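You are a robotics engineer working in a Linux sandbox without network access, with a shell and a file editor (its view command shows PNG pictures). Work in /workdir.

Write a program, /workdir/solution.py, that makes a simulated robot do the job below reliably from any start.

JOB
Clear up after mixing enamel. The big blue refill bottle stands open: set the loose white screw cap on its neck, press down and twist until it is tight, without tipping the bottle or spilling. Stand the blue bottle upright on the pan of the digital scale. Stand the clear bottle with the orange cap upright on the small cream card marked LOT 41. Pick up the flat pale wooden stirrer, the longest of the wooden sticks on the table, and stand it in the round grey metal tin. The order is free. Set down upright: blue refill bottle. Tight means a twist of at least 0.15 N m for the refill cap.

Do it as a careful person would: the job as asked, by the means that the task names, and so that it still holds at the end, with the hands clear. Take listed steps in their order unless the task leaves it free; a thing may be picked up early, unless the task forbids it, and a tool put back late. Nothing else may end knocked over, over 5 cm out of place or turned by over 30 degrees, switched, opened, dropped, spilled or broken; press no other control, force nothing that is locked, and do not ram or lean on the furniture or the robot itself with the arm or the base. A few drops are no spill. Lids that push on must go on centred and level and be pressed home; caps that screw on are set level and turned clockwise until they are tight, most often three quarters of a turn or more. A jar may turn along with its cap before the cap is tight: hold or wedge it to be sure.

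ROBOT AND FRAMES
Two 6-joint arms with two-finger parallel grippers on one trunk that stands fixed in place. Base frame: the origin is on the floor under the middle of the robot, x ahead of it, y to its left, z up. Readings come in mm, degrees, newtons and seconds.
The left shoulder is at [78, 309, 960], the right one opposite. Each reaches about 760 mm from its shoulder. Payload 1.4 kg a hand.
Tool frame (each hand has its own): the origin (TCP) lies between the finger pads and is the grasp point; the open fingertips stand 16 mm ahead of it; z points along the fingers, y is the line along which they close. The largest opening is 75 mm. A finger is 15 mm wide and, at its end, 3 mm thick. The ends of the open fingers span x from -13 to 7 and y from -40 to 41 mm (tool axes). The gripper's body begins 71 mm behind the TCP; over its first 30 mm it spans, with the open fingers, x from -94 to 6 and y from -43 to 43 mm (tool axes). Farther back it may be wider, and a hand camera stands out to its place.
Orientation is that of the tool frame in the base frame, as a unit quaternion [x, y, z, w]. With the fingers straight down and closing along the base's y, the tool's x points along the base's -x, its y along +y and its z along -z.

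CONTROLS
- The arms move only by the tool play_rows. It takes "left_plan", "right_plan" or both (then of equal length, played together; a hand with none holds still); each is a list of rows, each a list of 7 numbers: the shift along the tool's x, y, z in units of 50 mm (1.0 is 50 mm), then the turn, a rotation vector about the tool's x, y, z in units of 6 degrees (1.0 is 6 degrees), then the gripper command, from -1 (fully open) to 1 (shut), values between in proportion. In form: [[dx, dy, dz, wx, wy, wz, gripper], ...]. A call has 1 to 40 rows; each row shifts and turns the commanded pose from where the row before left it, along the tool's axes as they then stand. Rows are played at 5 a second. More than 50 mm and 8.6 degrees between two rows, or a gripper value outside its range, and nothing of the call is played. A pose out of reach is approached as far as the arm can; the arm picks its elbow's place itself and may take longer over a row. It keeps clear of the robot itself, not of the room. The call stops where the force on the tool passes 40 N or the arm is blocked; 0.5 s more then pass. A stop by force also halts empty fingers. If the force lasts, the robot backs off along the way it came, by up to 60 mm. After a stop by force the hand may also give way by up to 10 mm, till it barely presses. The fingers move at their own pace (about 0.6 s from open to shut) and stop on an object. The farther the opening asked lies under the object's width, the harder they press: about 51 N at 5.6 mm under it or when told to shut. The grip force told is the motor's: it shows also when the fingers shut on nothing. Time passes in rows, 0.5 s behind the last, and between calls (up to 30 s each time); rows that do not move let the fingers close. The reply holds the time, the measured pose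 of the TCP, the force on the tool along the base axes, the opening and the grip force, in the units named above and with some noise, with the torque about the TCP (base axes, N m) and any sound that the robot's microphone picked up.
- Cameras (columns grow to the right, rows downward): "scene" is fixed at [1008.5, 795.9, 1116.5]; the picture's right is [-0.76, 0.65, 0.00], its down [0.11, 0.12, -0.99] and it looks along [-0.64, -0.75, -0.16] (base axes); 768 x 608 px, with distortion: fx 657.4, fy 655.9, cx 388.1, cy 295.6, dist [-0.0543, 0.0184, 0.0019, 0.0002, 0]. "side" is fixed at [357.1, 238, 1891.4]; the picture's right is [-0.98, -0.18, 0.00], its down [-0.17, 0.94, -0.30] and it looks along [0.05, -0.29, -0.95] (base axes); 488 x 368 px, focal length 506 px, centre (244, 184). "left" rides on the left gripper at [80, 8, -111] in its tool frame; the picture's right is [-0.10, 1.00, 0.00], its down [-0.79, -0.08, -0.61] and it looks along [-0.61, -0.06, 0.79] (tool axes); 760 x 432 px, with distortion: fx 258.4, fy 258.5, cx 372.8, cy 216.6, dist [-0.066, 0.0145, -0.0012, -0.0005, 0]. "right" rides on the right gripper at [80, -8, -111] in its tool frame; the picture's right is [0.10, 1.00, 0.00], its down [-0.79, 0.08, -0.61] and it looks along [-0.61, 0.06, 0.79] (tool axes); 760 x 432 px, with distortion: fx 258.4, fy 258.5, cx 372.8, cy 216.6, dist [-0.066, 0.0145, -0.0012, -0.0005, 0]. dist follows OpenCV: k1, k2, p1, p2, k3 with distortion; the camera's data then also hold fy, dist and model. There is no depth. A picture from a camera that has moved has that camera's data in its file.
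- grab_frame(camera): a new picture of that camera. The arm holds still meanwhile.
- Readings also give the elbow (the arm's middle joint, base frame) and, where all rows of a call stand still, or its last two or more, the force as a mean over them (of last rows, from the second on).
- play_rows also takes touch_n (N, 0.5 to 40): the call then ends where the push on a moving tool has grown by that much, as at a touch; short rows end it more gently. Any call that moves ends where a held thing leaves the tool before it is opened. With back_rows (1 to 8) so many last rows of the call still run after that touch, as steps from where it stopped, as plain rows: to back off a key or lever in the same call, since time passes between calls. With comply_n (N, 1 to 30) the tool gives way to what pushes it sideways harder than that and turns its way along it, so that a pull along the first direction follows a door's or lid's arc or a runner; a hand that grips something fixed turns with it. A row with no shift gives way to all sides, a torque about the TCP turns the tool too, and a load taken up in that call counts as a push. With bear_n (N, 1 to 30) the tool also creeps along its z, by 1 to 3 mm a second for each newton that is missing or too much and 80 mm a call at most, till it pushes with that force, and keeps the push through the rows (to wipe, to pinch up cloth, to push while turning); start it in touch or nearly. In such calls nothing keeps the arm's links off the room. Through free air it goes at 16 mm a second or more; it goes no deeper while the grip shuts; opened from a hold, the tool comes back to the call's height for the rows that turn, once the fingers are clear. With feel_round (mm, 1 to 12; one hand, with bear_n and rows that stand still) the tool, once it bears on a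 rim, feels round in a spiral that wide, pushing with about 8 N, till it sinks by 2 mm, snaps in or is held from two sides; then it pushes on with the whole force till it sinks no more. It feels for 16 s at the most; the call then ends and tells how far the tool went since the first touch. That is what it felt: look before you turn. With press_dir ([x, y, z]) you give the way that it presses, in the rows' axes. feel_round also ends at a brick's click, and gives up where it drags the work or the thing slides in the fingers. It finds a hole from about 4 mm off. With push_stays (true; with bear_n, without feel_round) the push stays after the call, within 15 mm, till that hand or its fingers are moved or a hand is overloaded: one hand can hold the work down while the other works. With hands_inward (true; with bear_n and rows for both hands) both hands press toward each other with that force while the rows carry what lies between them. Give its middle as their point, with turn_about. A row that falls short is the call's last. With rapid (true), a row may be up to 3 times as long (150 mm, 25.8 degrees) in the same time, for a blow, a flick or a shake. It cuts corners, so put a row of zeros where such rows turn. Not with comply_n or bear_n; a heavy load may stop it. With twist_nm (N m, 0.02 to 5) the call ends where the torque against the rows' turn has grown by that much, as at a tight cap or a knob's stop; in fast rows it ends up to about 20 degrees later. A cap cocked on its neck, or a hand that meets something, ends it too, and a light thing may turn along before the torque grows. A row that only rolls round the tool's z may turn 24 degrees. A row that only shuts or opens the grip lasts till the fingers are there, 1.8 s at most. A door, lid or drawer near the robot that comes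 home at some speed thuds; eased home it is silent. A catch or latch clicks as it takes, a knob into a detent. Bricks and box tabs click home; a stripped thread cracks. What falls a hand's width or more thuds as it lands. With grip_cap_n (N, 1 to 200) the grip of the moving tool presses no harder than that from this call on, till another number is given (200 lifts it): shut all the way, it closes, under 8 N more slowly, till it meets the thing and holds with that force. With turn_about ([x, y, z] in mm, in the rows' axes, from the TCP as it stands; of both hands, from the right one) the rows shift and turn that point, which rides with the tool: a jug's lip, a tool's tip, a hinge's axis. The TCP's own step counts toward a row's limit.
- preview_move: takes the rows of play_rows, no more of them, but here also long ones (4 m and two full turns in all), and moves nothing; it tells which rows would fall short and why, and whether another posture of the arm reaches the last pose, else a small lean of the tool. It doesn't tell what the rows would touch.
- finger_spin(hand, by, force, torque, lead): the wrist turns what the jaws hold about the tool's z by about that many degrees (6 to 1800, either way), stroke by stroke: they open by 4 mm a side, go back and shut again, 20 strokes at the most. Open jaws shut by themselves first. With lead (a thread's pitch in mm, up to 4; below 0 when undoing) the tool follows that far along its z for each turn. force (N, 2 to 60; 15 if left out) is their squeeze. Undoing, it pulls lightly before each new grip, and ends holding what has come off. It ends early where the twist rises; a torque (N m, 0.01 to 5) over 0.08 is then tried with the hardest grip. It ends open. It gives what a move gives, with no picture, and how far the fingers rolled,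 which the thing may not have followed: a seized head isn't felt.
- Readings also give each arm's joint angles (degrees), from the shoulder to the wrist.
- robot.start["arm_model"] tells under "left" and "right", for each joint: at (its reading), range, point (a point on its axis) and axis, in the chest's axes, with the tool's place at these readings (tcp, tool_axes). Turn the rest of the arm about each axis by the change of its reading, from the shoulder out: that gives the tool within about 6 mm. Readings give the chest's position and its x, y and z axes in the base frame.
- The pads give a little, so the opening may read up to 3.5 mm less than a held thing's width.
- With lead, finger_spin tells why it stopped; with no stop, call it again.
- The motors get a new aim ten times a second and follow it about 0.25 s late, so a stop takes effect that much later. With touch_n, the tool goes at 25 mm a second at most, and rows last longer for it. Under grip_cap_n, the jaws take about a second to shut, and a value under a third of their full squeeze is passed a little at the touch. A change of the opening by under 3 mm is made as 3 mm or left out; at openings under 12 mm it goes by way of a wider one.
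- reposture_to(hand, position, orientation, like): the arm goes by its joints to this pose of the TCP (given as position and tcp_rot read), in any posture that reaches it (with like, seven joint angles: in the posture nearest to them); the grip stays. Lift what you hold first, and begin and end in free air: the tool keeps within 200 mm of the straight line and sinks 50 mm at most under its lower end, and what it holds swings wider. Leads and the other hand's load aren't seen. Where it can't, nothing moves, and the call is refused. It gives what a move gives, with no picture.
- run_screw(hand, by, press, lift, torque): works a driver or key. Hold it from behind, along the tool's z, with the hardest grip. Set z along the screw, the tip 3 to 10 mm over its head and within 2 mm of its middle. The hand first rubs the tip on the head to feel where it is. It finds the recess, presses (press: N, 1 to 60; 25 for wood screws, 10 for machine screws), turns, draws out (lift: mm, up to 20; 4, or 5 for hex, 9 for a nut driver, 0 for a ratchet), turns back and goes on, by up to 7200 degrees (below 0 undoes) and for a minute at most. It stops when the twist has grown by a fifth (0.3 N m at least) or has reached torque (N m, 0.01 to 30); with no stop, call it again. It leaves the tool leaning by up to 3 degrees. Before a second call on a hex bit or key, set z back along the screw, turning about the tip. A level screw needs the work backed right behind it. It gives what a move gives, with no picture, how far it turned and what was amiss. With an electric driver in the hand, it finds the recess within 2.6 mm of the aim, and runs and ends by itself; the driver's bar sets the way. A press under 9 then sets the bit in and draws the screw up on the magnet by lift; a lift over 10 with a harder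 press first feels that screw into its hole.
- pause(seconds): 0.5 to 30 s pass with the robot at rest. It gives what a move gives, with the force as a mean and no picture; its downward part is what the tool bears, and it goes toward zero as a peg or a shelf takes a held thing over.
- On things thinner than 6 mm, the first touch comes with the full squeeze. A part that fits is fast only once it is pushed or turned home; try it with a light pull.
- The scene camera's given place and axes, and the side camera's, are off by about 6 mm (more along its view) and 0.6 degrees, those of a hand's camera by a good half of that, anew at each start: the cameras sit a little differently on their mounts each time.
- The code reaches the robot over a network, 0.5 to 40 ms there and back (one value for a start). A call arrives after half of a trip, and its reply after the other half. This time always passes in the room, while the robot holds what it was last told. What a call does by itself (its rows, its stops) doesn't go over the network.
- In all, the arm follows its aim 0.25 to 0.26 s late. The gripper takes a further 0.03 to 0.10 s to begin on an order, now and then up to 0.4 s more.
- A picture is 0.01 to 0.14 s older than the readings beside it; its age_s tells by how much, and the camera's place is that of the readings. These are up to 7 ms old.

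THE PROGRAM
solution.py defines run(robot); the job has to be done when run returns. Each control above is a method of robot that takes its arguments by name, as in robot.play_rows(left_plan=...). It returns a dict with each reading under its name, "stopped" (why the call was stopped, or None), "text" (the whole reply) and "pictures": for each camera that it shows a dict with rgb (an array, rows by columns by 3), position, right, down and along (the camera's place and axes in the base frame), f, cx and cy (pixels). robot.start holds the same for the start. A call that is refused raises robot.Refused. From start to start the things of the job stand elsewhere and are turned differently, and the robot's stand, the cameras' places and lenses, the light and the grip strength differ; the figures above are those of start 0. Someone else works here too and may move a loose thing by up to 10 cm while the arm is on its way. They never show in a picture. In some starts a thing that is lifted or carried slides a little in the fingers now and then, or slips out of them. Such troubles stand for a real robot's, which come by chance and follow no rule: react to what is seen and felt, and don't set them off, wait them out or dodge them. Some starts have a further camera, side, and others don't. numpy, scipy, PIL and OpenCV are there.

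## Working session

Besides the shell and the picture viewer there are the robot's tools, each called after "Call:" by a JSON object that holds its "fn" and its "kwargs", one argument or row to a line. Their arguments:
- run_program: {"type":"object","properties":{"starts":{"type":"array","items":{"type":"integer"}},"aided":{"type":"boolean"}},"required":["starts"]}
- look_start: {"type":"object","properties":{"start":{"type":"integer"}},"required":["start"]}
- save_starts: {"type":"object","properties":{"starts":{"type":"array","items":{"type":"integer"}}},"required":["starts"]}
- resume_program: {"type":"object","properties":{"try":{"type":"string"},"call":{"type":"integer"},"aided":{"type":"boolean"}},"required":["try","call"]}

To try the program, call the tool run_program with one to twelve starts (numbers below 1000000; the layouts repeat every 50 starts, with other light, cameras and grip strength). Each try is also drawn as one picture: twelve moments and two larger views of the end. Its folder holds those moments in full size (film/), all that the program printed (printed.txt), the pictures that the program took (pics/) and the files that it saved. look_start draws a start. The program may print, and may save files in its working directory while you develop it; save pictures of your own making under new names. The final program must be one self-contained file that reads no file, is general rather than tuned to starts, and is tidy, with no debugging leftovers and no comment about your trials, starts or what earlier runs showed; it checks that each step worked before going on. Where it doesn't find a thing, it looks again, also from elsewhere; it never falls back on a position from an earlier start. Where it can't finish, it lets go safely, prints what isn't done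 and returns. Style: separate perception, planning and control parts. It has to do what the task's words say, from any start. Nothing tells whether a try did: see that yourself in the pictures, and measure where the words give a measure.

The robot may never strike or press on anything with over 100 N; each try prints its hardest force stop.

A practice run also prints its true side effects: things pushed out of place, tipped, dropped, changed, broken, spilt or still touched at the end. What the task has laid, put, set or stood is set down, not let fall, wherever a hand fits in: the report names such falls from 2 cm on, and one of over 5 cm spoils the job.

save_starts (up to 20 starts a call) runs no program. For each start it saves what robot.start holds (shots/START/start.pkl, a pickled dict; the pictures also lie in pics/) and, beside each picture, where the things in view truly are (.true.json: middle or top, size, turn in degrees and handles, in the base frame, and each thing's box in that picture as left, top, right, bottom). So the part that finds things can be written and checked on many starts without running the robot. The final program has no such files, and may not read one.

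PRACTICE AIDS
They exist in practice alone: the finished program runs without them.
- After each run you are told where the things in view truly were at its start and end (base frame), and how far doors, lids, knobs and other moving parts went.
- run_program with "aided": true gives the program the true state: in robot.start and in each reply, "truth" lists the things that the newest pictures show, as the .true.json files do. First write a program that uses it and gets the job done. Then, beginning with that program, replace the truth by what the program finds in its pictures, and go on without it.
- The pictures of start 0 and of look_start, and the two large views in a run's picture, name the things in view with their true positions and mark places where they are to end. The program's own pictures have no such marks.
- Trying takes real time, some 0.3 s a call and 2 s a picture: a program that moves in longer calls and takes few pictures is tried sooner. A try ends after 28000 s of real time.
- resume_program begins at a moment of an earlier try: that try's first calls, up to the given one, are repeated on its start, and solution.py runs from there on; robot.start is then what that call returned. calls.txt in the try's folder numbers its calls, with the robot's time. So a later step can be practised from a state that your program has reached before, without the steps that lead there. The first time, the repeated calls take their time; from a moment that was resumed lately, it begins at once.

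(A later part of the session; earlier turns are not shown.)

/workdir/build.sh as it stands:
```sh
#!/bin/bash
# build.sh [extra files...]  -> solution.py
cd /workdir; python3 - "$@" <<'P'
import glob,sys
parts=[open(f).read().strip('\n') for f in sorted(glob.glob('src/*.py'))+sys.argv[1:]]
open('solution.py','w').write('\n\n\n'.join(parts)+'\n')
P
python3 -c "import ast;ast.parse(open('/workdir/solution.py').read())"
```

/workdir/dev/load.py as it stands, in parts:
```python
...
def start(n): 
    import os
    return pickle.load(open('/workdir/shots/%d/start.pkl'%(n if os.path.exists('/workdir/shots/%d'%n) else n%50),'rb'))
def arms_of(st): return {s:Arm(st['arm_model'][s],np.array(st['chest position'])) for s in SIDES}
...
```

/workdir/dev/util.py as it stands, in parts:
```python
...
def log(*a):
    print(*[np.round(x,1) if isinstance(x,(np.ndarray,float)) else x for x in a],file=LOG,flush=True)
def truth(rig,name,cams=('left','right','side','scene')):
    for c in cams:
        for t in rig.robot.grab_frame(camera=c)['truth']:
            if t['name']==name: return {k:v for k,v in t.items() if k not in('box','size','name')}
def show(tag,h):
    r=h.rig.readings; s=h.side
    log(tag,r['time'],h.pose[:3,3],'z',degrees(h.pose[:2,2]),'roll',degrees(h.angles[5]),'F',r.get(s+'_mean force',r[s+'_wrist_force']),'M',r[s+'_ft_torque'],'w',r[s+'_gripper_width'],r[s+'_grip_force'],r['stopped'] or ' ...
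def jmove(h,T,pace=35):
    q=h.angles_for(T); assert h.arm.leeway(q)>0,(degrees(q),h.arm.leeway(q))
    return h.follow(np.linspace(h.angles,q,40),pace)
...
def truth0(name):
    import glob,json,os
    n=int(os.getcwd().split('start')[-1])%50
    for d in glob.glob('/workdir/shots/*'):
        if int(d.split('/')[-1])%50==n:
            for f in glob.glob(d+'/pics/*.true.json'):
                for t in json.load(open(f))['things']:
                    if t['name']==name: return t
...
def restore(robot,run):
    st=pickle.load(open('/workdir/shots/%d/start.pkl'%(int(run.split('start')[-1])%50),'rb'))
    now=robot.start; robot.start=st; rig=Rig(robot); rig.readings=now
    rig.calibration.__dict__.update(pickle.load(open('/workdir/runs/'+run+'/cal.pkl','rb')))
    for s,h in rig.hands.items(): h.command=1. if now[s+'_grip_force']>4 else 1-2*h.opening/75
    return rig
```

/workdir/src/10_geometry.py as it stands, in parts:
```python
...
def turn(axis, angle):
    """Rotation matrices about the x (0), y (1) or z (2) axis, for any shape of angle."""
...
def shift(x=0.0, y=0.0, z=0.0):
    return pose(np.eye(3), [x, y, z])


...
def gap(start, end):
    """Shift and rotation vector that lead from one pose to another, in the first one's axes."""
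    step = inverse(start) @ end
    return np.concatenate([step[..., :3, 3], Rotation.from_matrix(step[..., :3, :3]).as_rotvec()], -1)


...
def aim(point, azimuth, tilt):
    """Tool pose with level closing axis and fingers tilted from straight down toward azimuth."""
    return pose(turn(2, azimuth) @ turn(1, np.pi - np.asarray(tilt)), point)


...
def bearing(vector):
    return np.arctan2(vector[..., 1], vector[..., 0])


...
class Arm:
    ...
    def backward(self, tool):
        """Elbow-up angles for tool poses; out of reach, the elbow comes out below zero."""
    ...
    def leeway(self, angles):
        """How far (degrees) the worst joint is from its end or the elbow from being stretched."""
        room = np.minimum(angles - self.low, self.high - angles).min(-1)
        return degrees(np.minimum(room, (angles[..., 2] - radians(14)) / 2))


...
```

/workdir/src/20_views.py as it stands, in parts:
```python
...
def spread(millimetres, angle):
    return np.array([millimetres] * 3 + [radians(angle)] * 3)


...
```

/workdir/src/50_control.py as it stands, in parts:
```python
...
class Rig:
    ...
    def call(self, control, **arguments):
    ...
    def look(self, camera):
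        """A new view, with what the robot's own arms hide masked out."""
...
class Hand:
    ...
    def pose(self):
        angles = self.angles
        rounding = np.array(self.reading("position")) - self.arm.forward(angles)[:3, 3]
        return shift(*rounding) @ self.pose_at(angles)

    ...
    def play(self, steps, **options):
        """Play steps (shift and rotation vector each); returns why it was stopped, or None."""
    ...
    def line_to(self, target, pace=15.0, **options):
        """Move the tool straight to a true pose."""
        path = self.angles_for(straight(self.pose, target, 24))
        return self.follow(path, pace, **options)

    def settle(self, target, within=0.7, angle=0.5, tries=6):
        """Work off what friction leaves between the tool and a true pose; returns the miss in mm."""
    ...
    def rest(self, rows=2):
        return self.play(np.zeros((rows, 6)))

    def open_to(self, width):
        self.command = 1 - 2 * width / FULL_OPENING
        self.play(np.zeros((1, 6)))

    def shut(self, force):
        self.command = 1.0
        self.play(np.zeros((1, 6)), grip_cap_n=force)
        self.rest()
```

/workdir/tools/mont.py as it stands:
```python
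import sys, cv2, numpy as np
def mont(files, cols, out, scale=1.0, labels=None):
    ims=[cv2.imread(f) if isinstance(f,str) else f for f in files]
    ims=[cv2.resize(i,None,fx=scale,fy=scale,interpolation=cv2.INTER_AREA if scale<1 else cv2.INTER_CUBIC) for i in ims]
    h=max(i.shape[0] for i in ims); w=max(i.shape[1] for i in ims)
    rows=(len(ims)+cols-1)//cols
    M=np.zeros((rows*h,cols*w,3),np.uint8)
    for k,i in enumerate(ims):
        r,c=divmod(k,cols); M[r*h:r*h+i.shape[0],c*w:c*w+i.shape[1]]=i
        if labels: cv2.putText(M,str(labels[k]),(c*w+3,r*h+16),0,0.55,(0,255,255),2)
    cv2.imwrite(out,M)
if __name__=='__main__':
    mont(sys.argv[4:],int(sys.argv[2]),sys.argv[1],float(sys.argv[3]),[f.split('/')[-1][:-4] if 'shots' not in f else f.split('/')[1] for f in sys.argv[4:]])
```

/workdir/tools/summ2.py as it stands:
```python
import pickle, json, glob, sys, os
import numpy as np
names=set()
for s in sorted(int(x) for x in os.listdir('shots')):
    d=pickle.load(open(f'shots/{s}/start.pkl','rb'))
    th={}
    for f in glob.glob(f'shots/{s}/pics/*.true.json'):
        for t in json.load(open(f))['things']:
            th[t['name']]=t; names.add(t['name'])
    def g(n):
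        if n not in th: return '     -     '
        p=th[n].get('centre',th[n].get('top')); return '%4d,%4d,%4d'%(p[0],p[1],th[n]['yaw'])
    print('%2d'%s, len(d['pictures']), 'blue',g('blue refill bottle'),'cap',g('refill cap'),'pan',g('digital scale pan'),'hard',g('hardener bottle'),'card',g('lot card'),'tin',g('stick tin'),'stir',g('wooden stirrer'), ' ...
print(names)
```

```bash
cd /workdir; python3 tools/summ2.py | head -60; ls shots/5/pics; python3 -c "
import json
for t in json.load(open('shots/5/pics/000_side.true.json'))['things']: print(t)
" 
```

```text
 0 4 blue  446, 132,  -4 cap      -      pan  612, -20,  90 hard  378,-255,-133 card  416, -76, 148 tin  659,-176, -31 stir  620,-330,  90 z [760.0, 893.0] [277. 443.] [ 282. -174.]
 1 4 blue  397, -97,-171 cap  516,-247,  45 pan  383,-412,  45 hard  166,-466, -17 card  269,-255,-150 tin  334,-594, -68 stir  170,-636,  45 z [760.0, 893.0] [307. 298.] [ 270. -286.]
 2 4 blue  340, 120,   6 cap  490, 240,  90 pan  512,  30,  90 hard  282,-235,  95 card  309, -34,   7 tin  625,-183, -75 stir  520,-280,  90 z [760.0, 893.0] [261.  84.] [ 299. -155.]
 3 4 blue  429, 273,-178 cap  490, 290,  90 pan  512,  80,  90 hard  419,-174, -86 card  306,  54,  48 tin  520, -92, 112 stir  520,-230,  90 z [760.0, 893.0] [239. 489.] [266. -62.]
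 4 4 blue  469, 331, -66 cap      -      pan  612,  80,  90 hard  578,-196, 177 card  434,  47, 175 tin  633, -57, 152 stir  620,-230,  90 z [760.0, 893.0] [238. 489.] [266. -58.]
 5 4 blue  389, 115,  -7 cap  490, 190,  90 pan  512, -20,  90 hard  320,-344,  28 card  403,-207, -13 tin  539,-212, 121 stir  520,-330,  90 z [760.0, 893.0] [307. 300.] [ 309. -244.]
 6 4 blue  478, 317,  16 cap      -      pan  612,  80,  90 hard  608, -99,-122 card  413, -58, 146 tin  720,-123,  29 stir  620,-230,  90 z [760.0, 893.0] [243. 484.] [260. -85.]
 7 4 blue  444, 310,-142 cap  540, 290,  90 pan  562,  80,  90 hard  378,-154, -44 card  349,  69, -17 tin  689,-116,  72 stir  570,-230,  90 z [760.0, 893.0] [238. 490.] [264. -62.]
 8 4 blue  601, 202,  14 cap  540, 240,  90 pan  562,  30,  90 hard  353,-152, -58 card  390, -20, 158 tin  705,-135, -72 stir  570,-280,  90 z [760.0, 893.0] [290. 163.] [ 297. -152.]
 9 4 blue  450, 332,  81 cap      -      pan  612,  80,  90 hard  376, -68, 162 card  509,-151, 111 tin  710, -66, 138 stir  620,-230,  90 z [760.0, 893.0] [240. 486.] [257. -94.]
10 4 blue  607, 208, -45 cap  540, 240,  90 pan  562,  30,  90 hard  437,-215,-119 card  376, -26, 168 tin  683,-227, -75 stir  570,-280,  90 z [760.0, 893.0] [264. 458.] [259. -87.]
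11 4 blue  495, 167,   1 cap  540, 240,  90 pan  562,  30,  90 hard  533,-213, 147 card  368, -61,  27 tin  703,-206,  -6 stir  570,-280,  90 z [760.0, 893.0] [269. 459.] [ 297. -151.]
12 4 blue  419, 220, 132 cap  540, 190,  90 pan  562, -20,  90 hard  372,-279, -13 card  350,-118,  23 tin  646,-257,   4 stir  570,-330,  90 z [760.0, 893.0] [276. 443.] [ 251. -110.]
13 4 blue  390,  81, -18 cap  540, 190,  90 pan  562, -20,  90 hard  527,-261,  90 card  410,-244,  13 tin  679,-242, 135 stir  570,-330,  90 z [760.0, 893.0] [288. 424.] [ 288. -168.]
14 4 blue  324, 180,  68 cap  490, 240,  90 pan  512,  30,  90 hard  265,-258, 157 card  314, -42, 123 tin  543,-241,  96 stir  520,-280,  90 z [760.0, 893.0] [262.  72.] [ 251. -103.]
15 4 blue  404, 164, 179 cap  590, 240,  90 pan  612,  30,  90 hard  385,-282, -64 card  401,  43,-161 tin  648,-134,-172 stir  620,-280,  90 z [760.0, 893.0] [304. 141.] [ 301. -143.]
16 4 blue  321, 138, 148 cap  490, 240,  90 pan  512,  30,  90 hard  325,-176, 146 card  300, -46,-180 tin  620,-147,  99 stir  520,-280,  90 z [760.0, 893.0] [254.  95.] [ 293. -159.]
17 4 blue  510, 178,-118 cap      -      pan  612, -20,  90 hard  476,-119, 139 card  438,  -6,  10 tin  670,-238, -33 stir  620,-330,  90 z [760.0, 893.0] [267. 454.] [ 290. -163.]
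18 4 blue  476, 285, -17 cap      -      pan  612,  30,  90 hard  450,-309,-149 card  431,-113, -39 tin  739,-188, 104 stir  620,-280,  90 z [760.0, 893.0] [263. 460.] [ 297. -159.]
19 4 blue  427, 176,-177 cap  540, 190,  90 pan  562, -20,  90 hard  533,-245,-101 card  378,  -6, -84 tin  680,-273, -96 stir  570,-330,  90 z [760.0, 893.0] [274. 446.] [ 285. -172.]
20 4 blue  388, -81, -45 cap  587,-177,  45 pan  454,-341,  45 hard  228,-468, -52 card  231,-243, -54 tin  394,-574,-111 stir  240,-566,  45 z [760.0, 893.0] [306. 300.] [ 285. -358.]
21 4 blue  450, 300,-157 cap      -      pan  612,  80,  90 hard  479,-197, -27 card  414,  53,   9 tin  720,-153,   3 stir  620,-230,  90 z [760.0, 893.0] [244. 482.] [255. -98.]
22 4 blue  381, 193,-127 cap  490, 190,  90 pan  512, -20,  90 hard  435,-178, -35 card  295,-229,   3 tin  652,-281,  56 stir  520,-330,  90 z [760.0, 893.0] [269.  53.] [ 274. -190.]
23 4 blue  425, 319, -67 cap      -      pan  562,  30,  90 hard  317,-142,-102 card  348,  24,-170 tin  577,-157,   3 stir  570,-280,  90 z [760.0, 893.0] [247. 482.] [257. -93.]
24 4 blue  497, 181,-116 cap      -      pan  612, -20,  90 hard  459,-203,-172 card  417, -90, 159 tin  644,-157,  93 stir  620,-330,  90 z [760.0, 893.0] [270. 451.] [ 286. -170.]
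25 4 blue  466, 121, -67 cap  590, 290,  90 pan  612,  80,  90 hard  414,-182, 176 card  426,   0, -47 tin  702,-100,  16 stir  620,-230,  90 z [760.0, 893.0] [296. 154.] [ 297. -149.]
26 4 blue  293,  70, 124 cap  490, 190,  90 pan  512, -20,  90 hard  360,-289, 171 card  332,-102,-158 tin  594,-211, 145 stir  520,-330,  90 z [760.0, 893.0] [261.  75.] [ 284. -176.]
27 4 blue  382, 228,  79 cap  590, 240,  90 pan  612,  30,  90 hard  517,-237, -22 card  397,-118, 155 tin  717,-181,-146 stir  620,-280,  90 z [760.0, 893.0] [300. 143.] [ 293. -157.]
28 4 blue  458, 310, -59 cap      -      pan  562,  30,  90 hard  326,-142, 148 card  381,  54,  24 tin  684,-239,-141 stir  570,-280,  90 z [760.0, 893.0] [247. 476.] [ 248. -114.]
29 4 blue  395,-119, 167 cap  552,-212,  45 pan  419,-376,  45 hard  202,-419, -84 card  229,-290, 134 tin  335,-594, -88 stir  205,-601,  45 z [760.0, 893.0] [305. 299.] [ 237. -312.]
30 4 blue  454, 353,  65 cap  540, 290,  90 pan  562,  80,  90 hard  318,-204,  74 card  378,   2,   9 tin  622, -97,-107 stir  570,-230,  90 z [760.0, 893.0] [239. 494.] [263. -72.]
31 4 blue  416, 178, 123 cap  540, 240,  90 pan  562,  30,  90 hard  336,-110, -23 card  477,-148, -54 tin  622,-207, -74 stir  570,-280,  90 z [760.0, 893.0] [302. 140.] [ 248. -112.]
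32 4 blue  336, 196, 132 cap  540, 190,  90 pan  562, -20,  90 hard  315,-176,  19 card  354, -17,-148 tin  698,-265,   3 stir  570,-330,  90 z [760.0, 893.0] [271. 450.] [ 287. -167.]
33 4 blue  517, 300, 110 cap      -      pan  612,  80,  90 hard  436,-186, -36 card  421,  78,-176 tin  674,-102, 148 stir  620,-230,  90 z [760.0, 893.0] [242. 487.] [266. -54.]
34 4 blue  399, 261,  43 cap  590, 290,  90 pan  612,  80,  90 hard  414,-197, -79 card  517, -98, -75 tin  729,-154, -95 stir  620,-230,  90 z [760.0, 893.0] [252. 471.] [260. -82.]
35 4 blue  431, 231, 168 cap  590, 190,  90 pan  612, -20,  90 hard  605,-226, -77 card  421,-103,  -9 tin  740,-257,  78 stir  620,-330,  90 z [760.0, 893.0] [264.  68.] [ 294. -156.]
36 4 blue  349, 203,-109 cap  540, 190,  90 pan  562, -20,  90 hard  452,-258,-148 card  372,-122,  99 tin  717,-196, -83 stir  570,-330,  90 z [760.0, 893.0] [260.  79.] [ 283. -172.]
37 4 blue  491, 218, -91 cap  540, 290,  90 pan  562,  80,  90 hard  368,-267, 112 card  352, -92, 160 tin  647,-112, -10 stir  570,-230,  90 z [760.0, 893.0] [256. 467.] [260. -78.]
38 4 blue  365, 242,  93 cap  540, 240,  90 pan  562,  30,  90 hard  482, -95, -51 card  368, -63, -22 tin  637,-108,  -4 stir  570,-280,  90 z [760.0, 893.0] [252. 472.] [256. -97.]
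39 4 blue  475, 208, -68 cap      -      pan  612,  30,  90 hard  559,-222, 175 card  413, -21,-123 tin  665,-137, -27 stir  620,-280,  90 z [760.0, 893.0] [261. 463.] [ 252. -104.]
40 4 blue  426, 259, -64 cap  540, 240,  90 pan  562,  30,  90 hard  450,-200,  62 card  384,  30,  97 tin  682,-109, -46 stir  570,-280,  90 z [760.0, 893.0] [251. 472.] [ 302. -140.]
41 4 blue  405, 329, 149 cap  590, 290,  90 pan  612,  80,  90 hard  383,-133, -62 card  419,  -2,  53 tin  665,-101,   9 stir  620,-230,  90 z [760.0, 893.0] [296. 158.] [256. -96.]
42 4 blue  414, 223,-114 cap  490, 190,  90 pan  512, -20,  90 hard  368,-366, -88 card  301,-103, 141 tin  567,-211,  10 stir  520,-330,  90 z [760.0, 893.0] [268.  58.] [ 296. -163.]
43 4 blue  457, 185,-171 cap      -      pan  612, -20,  90 hard  425,-290,  10 card  432, -91,-177 tin  647,-186, 173 stir  620,-330,  90 z [760.0, 893.0] [274. 445.] [ 282. -176.]
44 4 blue  421, 258,  75 cap  490, 240,  90 pan  512,  30,  90 hard  283,-270, -68 card  355,  43,-173 tin  578,-142,  39 stir  520,-280,  90 z [760.0, 893.0] [257. 473.] [ 250. -111.]
45 4 blue  573, 176,  10 cap  540, 240,  90 pan  562,  30,  90 hard  505,-171, 160 card  361, -12,   7 tin  688,-142,  -6 stir  570,-280,  90 z [760.0, 893.0] [261. 462.] [256. -96.]
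46 4 blue  372, 214,  61 cap  540, 190,  90 pan  562, -20,  90 hard  333,-341, -65 card  377, -25,  32 tin  639,-282,  69 stir  570,-330,  90 z [760.0, 893.0] [268.  58.] [ 277. -184.]
47 4 blue  438, 244, 140 cap      -      pan  662,  30,  90 hard  415,-102,-114 card  510, -60,-180 tin  741,-229,-113 stir  670,-280,  90 z [760.0, 893.0] [258. 465.] [258. -88.]
48 4 blue  391, 105,-130 cap      -      pan  612, -20,  90 hard  469,-303,  26 card  426,-126,-145 tin  618,-195, 157 stir  620,-330,  90 z [760.0, 893.0] [283. 434.] [ 286. -171.]
49 4 blue  527, 223, -39 cap  540, 290,  90 pan  562,  80,  90 hard  394,-222, -56 card  366,  -5,   2 tin  627,-162, 111 stir  570,-230,  90 z [760.0, 893.0] [252. 468.] [256. -95.]
50 4 blue  446, 132,  -4 cap      -      pan  612, -20,  90 hard  378,-255,-133 card  416, -76, 148 tin  659,-176, -31 stir  620,-330,  90 z [760.0, 893.0] [277. 443.] [ 301. -139.]
51 4 blue  397, -97,-172 cap  516,-248,  45 pan  383,-412,  45 hard  166,-466, -17 card  269,-255,-150 tin  334,-594, -68 stir  170,-636,  45 z [760.0, 893.0] [307. 300.] [ 301. -331.]
52 4 blue  340, 120,   6 cap  490, 240,  90 pan  512,  30,  90 hard  282,-235,  95 card  309, -34,   7 tin  625,-183, -75 stir  520,-280,  90 z [760.0, 893.0] [272. 449.] [ 249. -110.]
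103 4 blue  429, 273,-178 cap  490, 290,  90 pan  512,  80,  90 hard  419,-174, -86 card  306,  54,  48 tin  520, -92, 112 stir  520,-230,  90 z [760.0, 893.0] [238. 488.] [265. -69.]
154 4 blue  469, 331, -66 cap      -      pan  612,  80,  90 hard  578,-196, 177 card  434,  47, 175 tin  633, -57, 152 stir  620,-230,  90 z [760.0, 893.0] [238. 489.] [ 398. -300.]
205 4 blue  389, 115,  -7 cap  490, 190,  90 pan  512, -20,  90 hard  320,-344,  28 card  403,-207, -13 tin  539,-212, 121 stir  520,-330,  90 z [760.0, 893.0] [307. 300.] [ 273. -191.]
1006 4 blue  478, 317,  16 cap      -      pan  612,  80,  90 hard  608, -99,-122 card  413, -58, 146 tin  720,-123,  29 stir  620,-230,  90 z [760.0, 893.0] [240. 483.] [ 255. -100.]
2007 4 blue  444, 310,-142 cap  540, 290,  90 pan  562,  80,  90 hard  378,-154, -44 card  349,  69, -17 tin  689,-116,  72 stir  570,-230,  90 z [760.0, 893.0] [238. 490.] [263. -76.]
3008 4 blue  601, 202,  14 cap  540, 240,  90 pan  562,  30,  90 hard  353,-152, -58 card  390, -20, 158 tin  705,-135, -72 stir  570,-280,  90 z [760.0, 893.0] [257. 465.] [ 255. -100.]
4009 4 blue  450, 332,  81 cap  590, 290,  90 pan  612,  80,  90 hard  376, -68, 162 card  509,-151, 111 tin  710, -66, 138 stir  620,-230,  90 z [760.0, 893.0] [298. 146.] [258. -89.]
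000_left.json
000_left.png
000_left.true.json
000_right.json
000_right.png
000_right.true.json
000_scene.json
000_scene.png
000_scene.true.json
000_side.json
000_side.png
000_side.true.json
{'name': 'blue refill bottle', 'centre': [389.0, 115.0, 826.0], 'size': [56.0, 56.0, 133.0], 'yaw': -7.0, 'tilt': 0, 'foot_top_z': [760.0, 893.0], 'box': [187, 238, 214, 262]}
{'name': 'digital scale pan', 'top': [512.0, -20.0, 778.0], 'size': [146.0, 140.0], 'yaw': 90.0}
{'name': 'hardener bottle', 'centre': [320.0, -344.0, 814.0], 'size': [38.0, 38.0, 108.0], 'yaw': 28.0, 'tilt': 0, 'foot_top_z': [760.0, 868.0], 'box': [276, 81, 293, 101]}
{'name': 'lot card', 'centre': [403.0, -207.0, 760.0], 'size': [90.0, 130.0, 1.0], 'yaw': -13.0, 'tilt': 0, 'foot_top_z': [760.0, 761.0], 'box': [211, 104, 265, 161]}
{'name': 'wooden stirrer', 'centre': [520.0, -330.0, 762.0], 'size': [9.0, 4.0, 140.0], 'yaw': 90.0, 'tilt': 90, 'foot_top_z': [760.0, 764.0], 'box': [187, 68, 233, 85]}
{'name': 'stick tin', 'centre': [539.0, -212.0, 795.0], 'size': [52.0, 52.0, 70.0], 'yaw': 121.0, 'tilt': 0, 'foot_top_z': [760.0, 830.0], 'box': [177, 96, 200, 124]}
{'name': 'bottle cap', 'centre': [320.0, -344.0, 864.0], 'size': [27.0, 27.0, 15.0], 'yaw': 28.0, 'tilt': 0, 'foot_top_z': [856.0, 871.0]}
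{'name': 'bottle cap', 'centre': [565.0, 380.0, 852.0], 'size': [27.0, 27.0, 15.0], 'yaw': 90.0, 'tilt': 0, 'foot_top_z': [844.0, 859.0], 'box': [79, 331, 93, 345]}
{'name': 'refill cap', 'centre': [490.0, 190.0, 768.0], 'size': [30.0, 30.0, 16.0], 'yaw': 90.0, 'tilt': 0, 'foot_top_z': [760.0, 776.0], 'box': [148, 260, 161, 272]}
{'name': 'black enamel bottle', 'centre': [565.0, 380.0, 808.0], 'size': [32.0, 32.0, 96.0], 'yaw': 90.0, 'tilt': 0, 'foot_top_z': [760.0, 856.0], 'box': [86, 324, 106, 343]}
{'name': 'bottle cap', 'centre': [620.0, 325.0, 852.0], 'size': [27.0, 27.0, 15.0], 'yaw': 90.0, 'tilt': 0, 'foot_top_z': [844.0, 859.0], 'box': [65, 300, 80, 312]}
{'name': 'yellow enamel bottle', 'centre': [620.0, 325.0, 808.0], 'size': [32.0, 32.0, 96.0], 'yaw': 90.0, 'tilt': 0, 'foot_top_z': [760.0, 856.0], 'box': [73, 295, 94, 311]}
{'name': 'bottle cap', 'centre': [625.0, 435.0, 852.0], 'size': [27.0, 27.0, 15.0], 'yaw': 90.0, 'tilt': 0, 'foot_top_z': [844.0, 859.0], 'box': [45, 346, 59, 360]}
{'name': 'digital scale', 'centre': [530.0, -20.0, 769.0], 'size': [170.0, 220.0, 18.0], 'yaw': 90.0, 'tilt': 0, 'foot_top_z': [760.0, 778.0], 'box': [118, 140, 217, 225]}
{'name': 'white enamel bottle', 'centre': [625.0, 435.0, 808.0], 'size': [32.0, 32.0, 96.0], 'yaw': 90.0, 'tilt': 0, 'foot_top_z': [760.0, 856.0], 'box': [52, 338, 75, 358]}
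{'name': 'cigarette butt', 'centre': [625.0, -390.0, 767.0], 'size': [24.0, 8.0, 6.0], 'yaw': -20.0, 'tilt': 0, 'foot_top_z': [764.0, 770.0]}
```

View /workdir/start0/pics/000_scene.png

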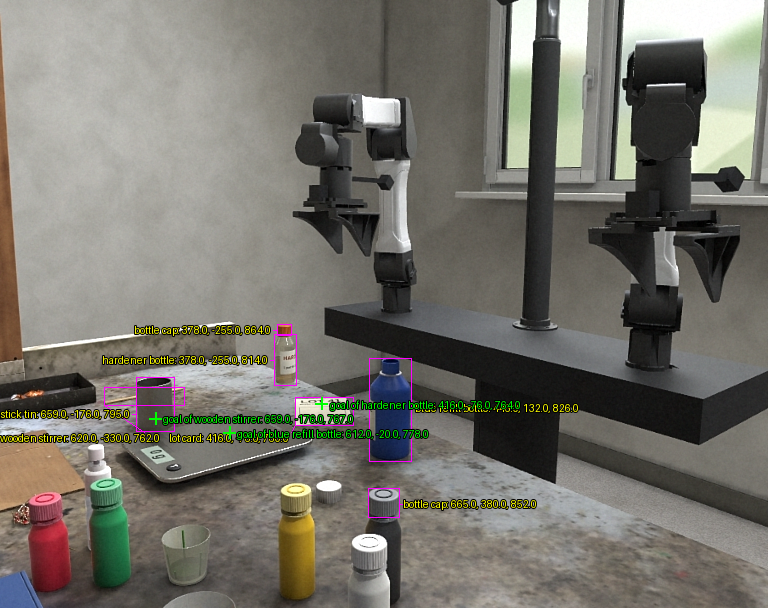

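View /workdir/start0/pics/000_side.png

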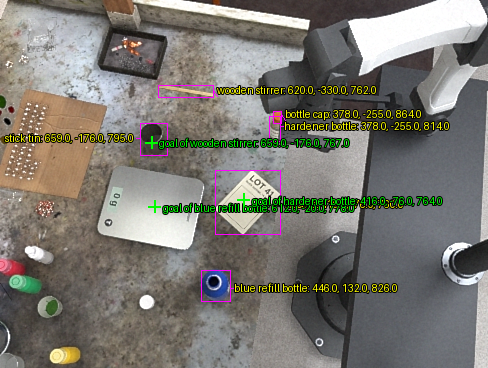

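```bash
cd /workdir; ls runs; tail -5 runs/008_start5/calls.txt | cut -c1-200; cat runs/008_start5/log.txt
```

```text
005_start0
006_start0
006_start2
006_start7
007_start5
008_start5
42 53.5 s play_rows
43 53.5 s grab_frame
44 58.2 s play_rows
45 58.2 s grab_frame
46 58.3 s grab_frame
fit 12.8 759.3 12555
left [-0.2  0.4 -0.2  2.4 -0.6  3. ] [ 1.1 -3.  -0.3  0.2 -0.5 -0.4]
right [ 0.8 -0.1  0.2  2.   3.   5.4] [ 1.  -1.9 -6.6 -0.   0.3  0.2]
```

```bash
cd /workdir; cat > /tmp/a.py <<'E'
exec(open('/workdir/dev/load.py').read())
st=start(5); A=arms_of(st)
a=A['left']; print(degrees(a.low),degrees(a.high),a.lengths,a.shoulder_out,a.base,a.wrist_in_tool)
print(st['arm_model']['left']['range'])
for z in (778,850,896,920,960):
  for roll in (0,90,115):
    out=[]
    for tilt in (0,5,10,15,20,30,40):
        best=0
        for r in range(250,800,4):
            T=aim([60+r,300,z],0.,radians(tilt))@pose(turn(2,radians(roll)),[0,0,0])
            if a.leeway(a.backward(T))>1: best=r
        out.append(best)
    print(z,roll,out)
E
python3 /tmp/a.py
```

```text
[-173.   -88.   -11.8  -74.2  -88.  -118. ] [148.  118.  161.2 101.8  88.  118. ] [264.  252.2  74. ] 20.000579999999992 [ 60.1 300.1 959.9] [ -44.     0.  -166.3]
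[[-148.0, 173.0], [-88.0, 118.0], [0.0, 0.0], [2.0, 175.0], [-88.0, 88.0], [2.0, 178.0], [-118.0, 118.0]]
778 0 [482, 502, 522, 546, 566, 610, 650]
778 90 [526, 546, 566, 586, 606, 646, 682]
778 115 [542, 566, 586, 606, 626, 662, 698]
850 0 [470, 490, 510, 530, 554, 598, 638]
850 90 [510, 530, 554, 574, 598, 638, 678]
850 115 [530, 550, 574, 594, 614, 658, 694]
896 0 [450, 474, 494, 518, 538, 582, 626]
896 90 [494, 518, 538, 562, 582, 626, 666]
896 115 [514, 538, 558, 582, 602, 646, 686]
920 0 [438, 466, 486, 506, 530, 574, 622]
920 90 [478, 506, 530, 550, 574, 618, 662]
920 115 [498, 526, 550, 574, 594, 638, 678]
960 0 [402, 434, 466, 486, 510, 558, 602]
960 90 [442, 482, 510, 534, 558, 602, 646]
960 115 [462, 502, 530, 554, 578, 622, 666]
```

```bash
cd /workdir; cat > dev/e1.py <<'E'
def run(robot):
    rig=restore(robot,'008_start5')
    h=rig.hands['left']; Z=rig.calibration.table
    cap=np.array(truth0('refill cap')['centre']); bot=np.array(truth0('blue refill bottle')['centre'])
    az=bearing(cap[:2]-h.arm.base[:2])
    G=aim([cap[0],cap[1],Z+18],az,0)
    jmove(h,aim([cap[0],cap[1],Z+200],az,radians(15))); h.open_to(55); h.line_to(shift(z=40)@G); h.settle(shift(z=40)@G); show('pre',h)
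    p=h.pose; v=rig.look('left'); log(v.located,v.support,gap(p,h.pose)/spread(1,1))
    h.settle(shift(z=40)@G); h.line_to(shift(z=5)@G); h.settle(G); show('at',h)
    p=h.pose; v=rig.look('left'); log(v.located,v.support,gap(p,h.pose)/spread(1,1)); h.settle(G); show('at',h)
    h.shut(20); show('shut',h); rig.look('left')
    h.line_to(aim([cap[0],cap[1],Z+170],az,radians(5))); show('up',h); log(truth(rig,'refill cap'))
    az=bearing(bot[:2]-h.arm.base[:2]); N=aim([bot[0],bot[1],Z+136+2],az,0)
    h.line_to(shift(z=25)@N); h.settle(shift(z=25)@N)
    p=h.pose; v=rig.look('left'); log(v.located,v.support,gap(p,h.pose)/spread(1,1)); h.settle(shift(z=18)@N); show('above',h); log(truth(rig,'refill cap'))
    rig.look('left')
    for i in range(10):
        h.play([np.array([0,0,2.,0,0,0])]); h.rest(3); show('down',h); log(truth(rig,'refill cap'))
    rig.look('left')
    for i in range(3):
        r=rig.call('finger_spin',hand='left',by=360,force=20,torque=0.25,lead=3); show('spin',h); log(r['text']); log(truth(rig,'refill cap'),truth(rig,'blue refill bottle'))
        rig.look('left')
E
./build.sh dev/util.py dev/e1.py
```

```text
(no output)
```

Call:
{"fn": "resume_program", "kwargs": {
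  "try": "008_start5",
  "call": 46,
  "aided": true
}}

```text
start 5: the program ran to its end; ended at 143 s after 76 calls; force stops 0; side effects: refill blue/cap is still touched; picture: runs/009_start5/film.png
truly, at the start (base frame, mm): blue refill bottle middle [389.0, 115.0, 826.0], turned -7.0 degrees; digital scale pan top [512.0, -20.0, 778.0], turned 90.0 degrees; hardener bottle middle [320.0, -344.0, 814.0], turned 28.0 degrees; lot card middle [403.0, -207.0, 760.0], turned -13.0 degrees; wooden stirrer middle [520.0, -330.0, 762.0], turned 90.0 degrees; stick tin middle [539.0, -212.0, 795.0], turned 121.0 degrees; bottle cap middle [320.0, -344.0, 864.0], turned 28.0 degrees; bottle cap middle [565.0, 380.0, 852.0], turned 90.0 degrees; refill cap middle [490.0, 190.0, 768.0], turned 90.0 degrees; black enamel bottle middle [565.0, 380.0, 808.0], turned 90.0 degrees; bottle cap middle [620.0, 325.0, 852.0], turned 90.0 degrees; yellow enamel bottle middle [620.0, 325.0, 808.0], turned 90.0 degrees; bottle cap middle [625.0, 435.0, 852.0], turned 90.0 degrees; digital scale middle [530.0, -20.0, 769.0], turned 90.0 degrees; white enamel bottle middle [625.0, 435.0, 808.0], turned 90.0 degrees; cigarette butt middle [625.0, -390.0, 767.0], turned -20.0 degrees
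truly, at the end (base frame, mm): blue refill bottle middle [411.0, 125.0, 827.0], turned -75.0 degrees; digital scale pan top [512.0, -20.0, 778.0], turned 90.0 degrees; hardener bottle middle [320.0, -344.0, 814.0], turned 28.0 degrees; lot card middle [403.0, -207.0, 760.0], turned -13.0 degrees; wooden stirrer middle [520.0, -330.0, 762.0], turned 90.0 degrees; stick tin middle [539.0, -212.0, 795.0], turned 121.0 degrees; refill cap middle [412.0, 126.0, 892.0], turned -30.0 degrees; bottle cap middle [320.0, -344.0, 864.0], turned 28.0 degrees; digital scale middle [530.0, -20.0, 769.0], turned 90.0 degrees; digital scale tare button middle [616.0, 35.0, 779.0], slid to -0.0 (shut 0.0, open 2.0); bottle cap middle [620.0, 325.0, 852.0], turned 90.0 degrees; bottle cap middle [565.0, 380.0, 852.0], turned 90.0 degrees; yellow enamel bottle middle [620.0, 325.0, 808.0], turned 90.0 degrees; black enamel bottle middle [565.0, 380.0, 808.0], turned 90.0 degrees; used mixing cup middle [687.0, 239.0, 780.0], turned 90.0 degrees; spray button middle [734.0, 137.0, 861.0], slid to -0.0 (shut 0.0, open 5.0)
truly, parts that move: digital scale tare button slides from 0 (shut) to 2 (open) mm: -0 at the start, -0 to -0 on the way, -0 at the end; spray button slides from 0 (shut) to 5 (open) mm: -0 at the start, -0 to -0 on the way, -0 at the end
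```

```bash
cd /workdir; cat runs/009_start5/log.txt | cut -c1-700; ls runs/009_start5/pics | tail -32
```

```text
pre 66.4 [490.5 190.2 817. ] z [ 0. -0.] roll -3.0 F [-6.1, 0.6, -0.2] M [0.05, -0.02, 0.04] w 55.0 0.1  []
True 244 [-0.7  1.2 -1.  -0.1 -0.1 -0.1]
at 75.7 [489.5 189.9 777.1] z [-0.2  0.2] roll -3.1 F [-6.3, 2.1, 0.0] M [-0.04, -0.02, -0.01] w 55.0 0.1  []
True 130 [-0.1  0.4  0.1  0.1 -0.  -0.1]
at 75.7 [489.6 190.3 777.1] z [-0.2  0.1] roll -3.1 F [-6.3, 2.1, 0.0] M [-0.04, -0.02, -0.01] w 55.0 0.1  []
shut 78.9 [491.2 190.1 777. ] z [-0.  0.] roll -3.0 F [0.11, 0.34, 0.96] M [-0.03, 0.01, -0.02] w 28.2 20.2  []
up 82.4 [489.3 190.6 919. ] z [ 3.7 -1. ] roll -3.0 F [-8.0, 1.2, -3.3] M [0.01, -0.07, -0.04] w 28.2 20.1  []
{'centre': [490.0, 190.0, 909.0], 'yaw': 90.0, 'tilt': 4, 'foot_top_z': [899.0, 918.0]}
True 1029 [ 0.5  0.5  1.3 -0.2  0.2 -0.1]
above 90.7 [388.8 114.4 915. ] z [0.1 0. ] roll -3.0 F [3.1, -1.3, -0.9] M [0.0, -0.02, 0.01] w 28.2 19.9  []
{'centre': [390.0, 117.0, 906.0], 'yaw': 75.0, 'tilt': 0, 'foot_top_z': [898.0, 914.0]}
down 93.0 [389.7 114.2 914.4] z [ 0.3 -0.1] roll -3.0 F [4.96, -2.48, 0.57] M [0.04, 0.03, 0.01] w 28.2 19.8  []
{'centre': [390.0, 117.0, 905.0], 'yaw': 75.0, 'tilt': 0, 'foot_top_z': [897.0, 913.0]}
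down 94.9 [389.8 114.4 913.5] z [ 0.4 -0.1] roll -3.0 F [4.12, -2.28, 0.87] M [-0.02, 0.05, 0.01] w 28.2 19.5  []
{'centre': [390.0, 117.0, 905.0], 'yaw': 75.0, 'tilt': 0, 'foot_top_z': [896.0, 913.0]}
down 96.7 [389.5 114.5 911.8] z [ 0.3 -0.1] roll -3.0 F [3.89, -2.13, 1.11] M [0.02, 0.01, 0.01] w 28.2 19.6  []
{'centre': [389.0, 117.0, 903.0], 'yaw': 75.0, 'tilt': 0, 'foot_top_z': [895.0, 911.0]}
down 98.6 [389.3 114.3 910. ] z [ 0.3 -0.1] roll -3.0 F [4.91, -2.71, 1.26] M [0.05, 0.05, -0.02] w 28.2 19.4  []
{'centre': [389.0, 117.0, 901.0], 'yaw': 75.0, 'tilt': 0, 'foot_top_z': [893.0, 909.0]}
down 100.5 [389.4 114.4 909.9] z [ 0.3 -0.1] roll -3.0 F [5.8, -3.55, 2.01] M [0.05, 0.11, 0.0] w 28.2 19.7  []
{'centre': [389.0, 117.0, 901.0], 'yaw': 75.0, 'tilt': 0, 'foot_top_z': [893.0, 909.0]}
down 102.3 [389.4 114.3 909.8] z [ 0.3 -0.1] roll -3.0 F [7.24, -3.88, 3.55] M [0.07, 0.1, 0.03] w 28.2 20.1  []
{'centre': [389.0, 117.0, 901.0], 'yaw': 75.0, 'tilt': 0, 'foot_top_z': [893.0, 909.0]}
down 104.2 [389.2 114.3 909.7] z [ 0.5 -0.2] roll -3.0 F [7.18, -4.33, 4.57] M [0.05, 0.12, 0.03] w 28.2 19.6  []
{'centre': [389.0, 117.0, 901.0], 'yaw': 75.0, 'tilt': 1, 'foot_top_z': [893.0, 909.0]}
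down 106.0 [389.1 114.6 909.6] z [ 0.6 -0.2] roll -3.0 F [6.87, -3.87, 5.1] M [0.07, 0.11, 0.0] w 28.2 19.9  []
{'centre': [389.0, 117.0, 901.0], 'yaw': 75.0, 'tilt': 1, 'foot_top_z': [893.0, 909.0]}
down 107.9 [389.1 114.7 909.4] z [ 0.6 -0.2] roll -3.0 F [5.67, -3.03, 5.37] M [0.06, 0.15, -0.01] w 28.2 19.6  []
{'centre': [389.0, 117.0, 901.0], 'yaw': 75.0, 'tilt': 1, 'foot_top_z': [893.0, 909.0]}
down 109.7 [388.8 114.4 909.2] z [ 0.7 -0.4] roll -3.1 F [5.21, -2.74, 6.08] M [0.06, 0.18, -0.02] w 28.2 19.4  []
{'centre': [389.0, 117.0, 901.0], 'yaw': 75.0, 'tilt': 1, 'foot_top_z': [893.0, 909.0]}
spin 137.9 [388.1 114.  896.6] z [0.2 0.3] roll 101.4 F [1.75, -2.01, 1.04] M [0.04, 0.04, 0.0] w 1.0 0.1 the grip shut on nothing [('fingers rolled', 101.0), ('strokes', 3)]
time: 137.9
left_position: [393.5, 108.8, 897.2]
left_tcp_rot: [0.932, 0.361, 0.01, 0.021]
left_wrist_force: [1.4, -1.8, 0.8]
left_mean force: [1.75, -2.01, 1.04]
left_ft_torque: [0.04, 0.04, 0.0]
left_gripper_width: 1.0
left_grip_force: 0.1
left_joint angles: [36.2, 22.1, 0.0, 97.2, 58.1, 89.7, -101.4]
left_elbow: [156.1, 230.0, 1205.1]
right_position: [218.0, -457.4, 1022.1]
right_tcp_rot: [0.376, 0.926, -0.003, -0.003]
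right_wrist_force: [0.9, -0.4, 0.1]
right_mean force: [0.82, -0.74, 0.46]
right_ft_torque: [0.0, 0.05, 0.03]
right_gripper_width: 75.0
right_grip_force: 0.1
right_joint angles: [-44.5, -0.3, 0.0, 95.3, 85.2, 90.4, -0.3]
right_elbow: [72.9, -313.1, 1224.0]
chest position: [0.1, 0.1, 959.9]
chest axes: [[1.0, 0.0, 0.0], [0.0, 1.0, 0.0], [0.0, 0.0, 1.0]]
fingers rolled: 101.0
strokes: 3
stopped: the grip shut on nothing
{'centre': [412.0, 126.0, 892.0], 'yaw': -30.0, 'tilt': 1, 'foot_top_z': [883.0, 900.0]} {'centre': [412.0, 125.0, 827.0], 'yaw': -75.0, 'tilt': 1, 'foot_top_z': [760.0, 894.0]}
spin 140.4 [387.9 113.6 895.8] z [0.1 0.3] roll 101.4 F [1.8, -1.65, 1.17] M [0.13, 0.01, -0.03] w 1.0 0.3 the jaws are shut, and hold nothing [('fingers rolled', 0.0), ('strokes', 0)]
time: 140.4
left_position: [393.4, 108.9, 897.2]
left_tcp_rot: [0.932, 0.361, 0.01, 0.021]
left_wrist_force: [2.3, -0.7, 0.4]
left_mean force: [1.8, -1.65, 1.17]
left_ft_torque: [0.13, 0.01, -0.03]
left_gripper_width: 1.0
left_grip_force: 0.3
left_joint angles: [36.2, 22.1, 0.0, 97.2, 58.1, 89.7, -101.4]
left_elbow: [156.1, 230.0, 1205.1]
right_position: [218.0, -457.4, 1022.1]
right_tcp_rot: [0.376, 0.926, -0.003, -0.003]
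right_wrist_force: [0.8, -1.4, -1.0]
right_mean force: [1.06, -0.84, 0.24]
right_ft_torque: [0.0, 0.0, 0.04]
right_gripper_width: 75.0
right_grip_force: 0.1
right_joint angles: [-44.5, -0.3, 0.0, 95.3, 85.2, 90.4, -0.3]
right_elbow: [72.9, -313.1, 1224.0]
chest position: [0.1, 0.1, 959.9]
chest axes: [[1.0, 0.0, 0.0], [0.0, 1.0, 0.0], [0.0, 0.0, 1.0]]
fingers rolled: 0.0
strokes: 0
stopped: the jaws are shut, and hold nothing
{'centre': [412.0, 126.0, 892.0], 'yaw': -30.0, 'tilt': 1, 'foot_top_z': [883.0, 900.0]} {'centre': [412.0, 125.0, 827.0], 'yaw': -75.0, 'tilt': 1, 'foot_top_z': [760.0, 894.0]}
spin 142.9 [387.8 113.6 895.6] z [0.1 0.3] roll 101.4 F [1.79, -1.58, 0.87] M [0.08, 0.01, 0.04] w 1.0 0.1 the jaws are shut, and hold nothing [('fingers rolled', 0.0), ('strokes', 0)]
time: 142.9
left_position: [393.3, 108.9, 897.1]
left_tcp_rot: [0.932, 0.361, 0.01, 0.021]
left_wrist_force: [1.1, -1.0, 0.7]
left_mean force: [1.79, -1.58, 0.87]
left_ft_torque: [0.08, 0.01, 0.04]
left_gripper_width: 1.0
left_grip_force: 0.1
left_joint angles: [36.2, 22.1, 0.0, 97.2, 58.1, 89.7, -101.4]
left_elbow: [156.1, 230.0, 1205.1]
right_position: [217.9, -457.4, 1022.2]
right_tcp_rot: [0.376, 0.926, -0.003, -0.003]
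right_wrist_force: [0.5, -1.0, -0.5]
right_mean force: [1.19, -0.71, 0.51]
right_ft_torque: [-0.01, 0.0, 0.03]
right_gripper_width: 75.0
right_grip_force: 0.1
right_joint angles: [-44.5, -0.3, 0.0, 95.3, 85.2, 90.4, -0.3]
right_elbow: [72.9, -313.1, 1224.0]
chest position: [0.1, 0.1, 959.9]
chest axes: [[1.0, 0.0, 0.0], [0.0, 1.0, 0.0], [0.0, 0.0, 1.0]]
fingers rolled: 0.0
strokes: 0
stopped: the jaws are shut, and hold nothing
{'centre': [412.0, 126.0, 892.0], 'yaw': -30.0, 'tilt': 1, 'foot_top_z': [883.0, 900.0]} {'centre': [411.0, 125.0, 827.0], 'yaw': -75.0, 'tilt': 1, 'foot_top_z': [760.0, 894.0]}
110_left.json
110_left.png
114_left.json
114_left.png
117_left.json
117_left.png
120_left.json
120_left.png
124_left.json
124_left.png
127_left.json
127_left.png
128_left.json
128_left.png
131_left.json
131_left.png
132_left.json
132_left.png
133_left.json
133_left.png
135_left.json
135_left.png
136_left.json
136_left.png
137_left.json
137_left.png
139_left.json
139_left.png
140_left.json
140_left.png
141_left.json
141_left.png
```

View /workdir/runs/009_start5/film.png

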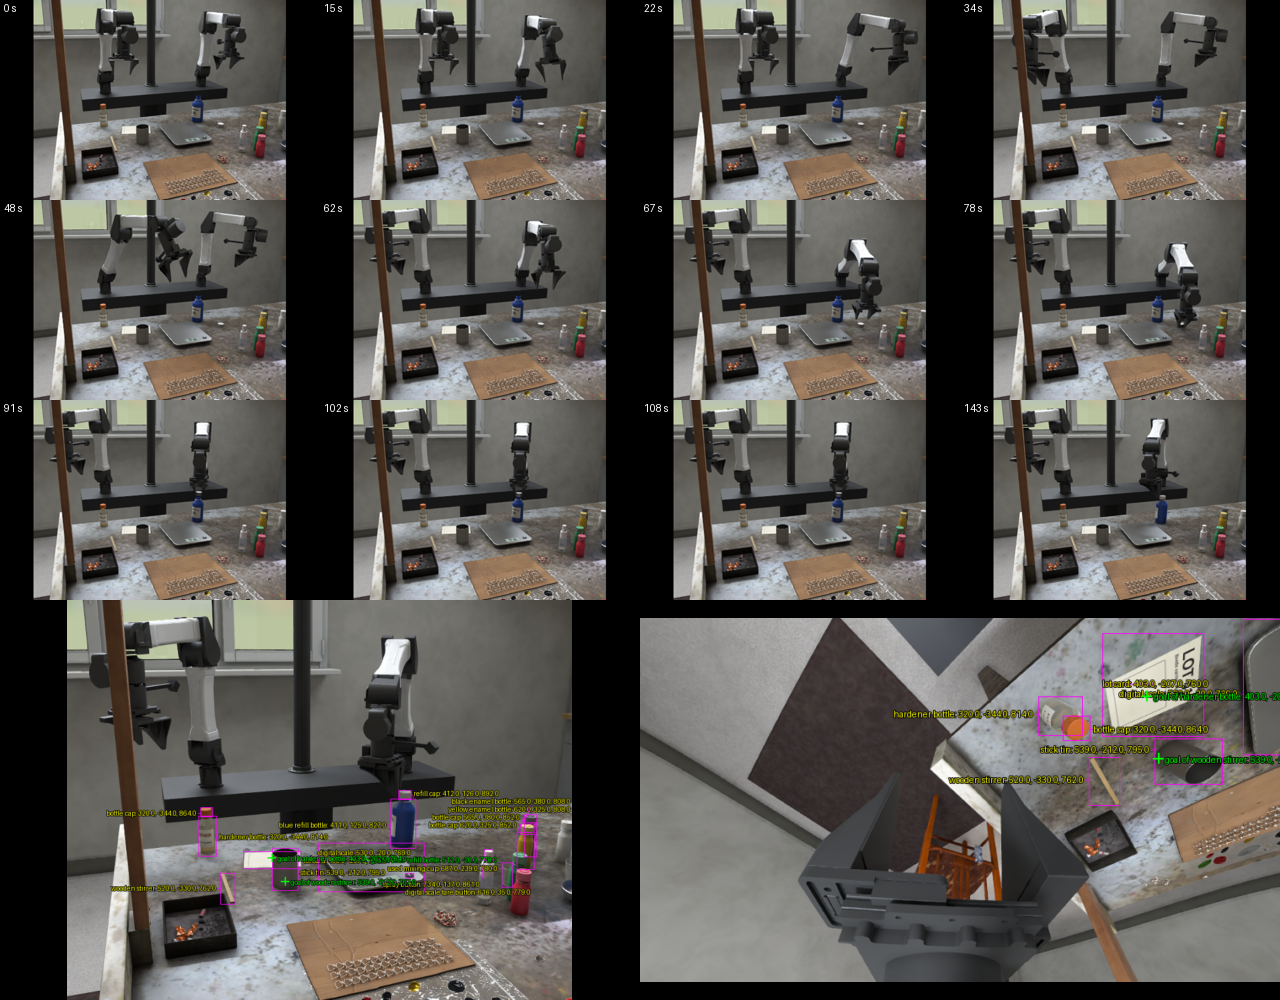

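```bash
cd /workdir; grep -n "" runs/009_start5/calls.txt | sed -n '46,145p' | awk '{printf "%s %s %s | ", $1,$2,$4}'; ls runs/009_start5/pics/*.png | xargs -n1 basename | tr '\n' ' '
```

```text
46:46 58.3 grab_frame | 47:47 61.9 play_rows | 48:48 62.8 play_rows | 49:49 65.7 play_rows | 50:50 66.4 play_rows | 51:51 66.4 grab_frame | 52:52 67.4 play_rows | 53:53 68.1 play_rows | 54:54 69.0 play_rows | 55:55 69.7 play_rows | 56:56 70.5 play_rows | 57:57 71.3 play_rows | 58:58 72.8 play_rows | 59:59 73.6 play_rows | 60:60 74.3 play_rows | 61:61 75.0 play_rows | 62:62 75.7 play_rows | 63:63 75.7 grab_frame | 64:64 78.0 play_rows | 65:65 78.9 play_rows | 66:66 78.9 grab_frame | 67:67 82.4 play_rows | 68:68 82.4 grab_frame | 69:69 85.1 play_rows | 70:70 85.8 play_rows | 71:71 85.8 grab_frame | 72:72 87.1 play_rows | 73:73 87.8 play_rows | 74:74 88.5 play_rows | 75:75 89.3 play_rows | 76:76 90.0 play_rows | 77:77 90.7 play_rows | 78:78 90.7 grab_frame | 79:79 90.7 grab_frame | 80:80 91.9 play_rows | 81:81 93.0 play_rows | 82:82 93.0 grab_frame | 83:83 93.8 play_rows | 84:84 94.9 play_rows | 85:85 94.9 grab_frame | 86:86 95.6 play_rows | 87:87 96.7 play_rows | 88:88 96.7 grab_frame | 89:89 97.5 play_rows | 90:90 98.6 play_rows | 91:91 98.6 grab_frame | 92:92 99.3 play_rows | 93:93 100.5 play_rows | 94:94 100.5 grab_frame | 95:95 101.2 play_rows | 96:96 102.3 play_rows | 97:97 102.3 grab_frame | 98:98 103.1 play_rows | 99:99 104.2 play_rows | 100:100 104.2 grab_frame | 101:101 104.9 play_rows | 102:102 106.0 play_rows | 103:103 106.0 grab_frame | 104:104 106.8 play_rows | 105:105 107.9 play_rows | 106:106 107.9 grab_frame | 107:107 108.6 play_rows | 108:108 109.7 play_rows | 109:109 109.8 grab_frame | 110:110 109.8 grab_frame | 111:111 137.9 finger_spin | 112:112 138.0 grab_frame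 | 113:113 138.0 grab_frame | 114:114 138.0 grab_frame | 115:115 140.4 finger_spin | 116:116 140.4 grab_frame | 117:117 140.5 grab_frame | 118:118 140.5 grab_frame | 119:119 142.9 finger_spin | 120:120 142.9 grab_frame | 121:121 142.9 grab_frame | 122:122 142.9 grab_frame | 055_side.png 061_left.png 075_left.png 079_left.png 081_left.png 085_left.png 093_left.png 094_left.png 097_left.png 100_left.png 104_left.png 107_left.png 110_left.png 114_left.png 117_left.png 120_left.png 124_left.png 127_left.png 128_left.png 131_left.png 132_left.png 133_left.png 135_left.png 136_left.png 137_left.png 139_left.png 140_left.png 141_left.png 
```

```bash
cd /workdir/runs/009_start5/pics; python3 /workdir/tools/mont.py /workdir/view/a.png 2 1 061_left.png 079_left.png 081_left.png 094_left.png 128_left.png 133_left.png
```

```text
(no output)
```

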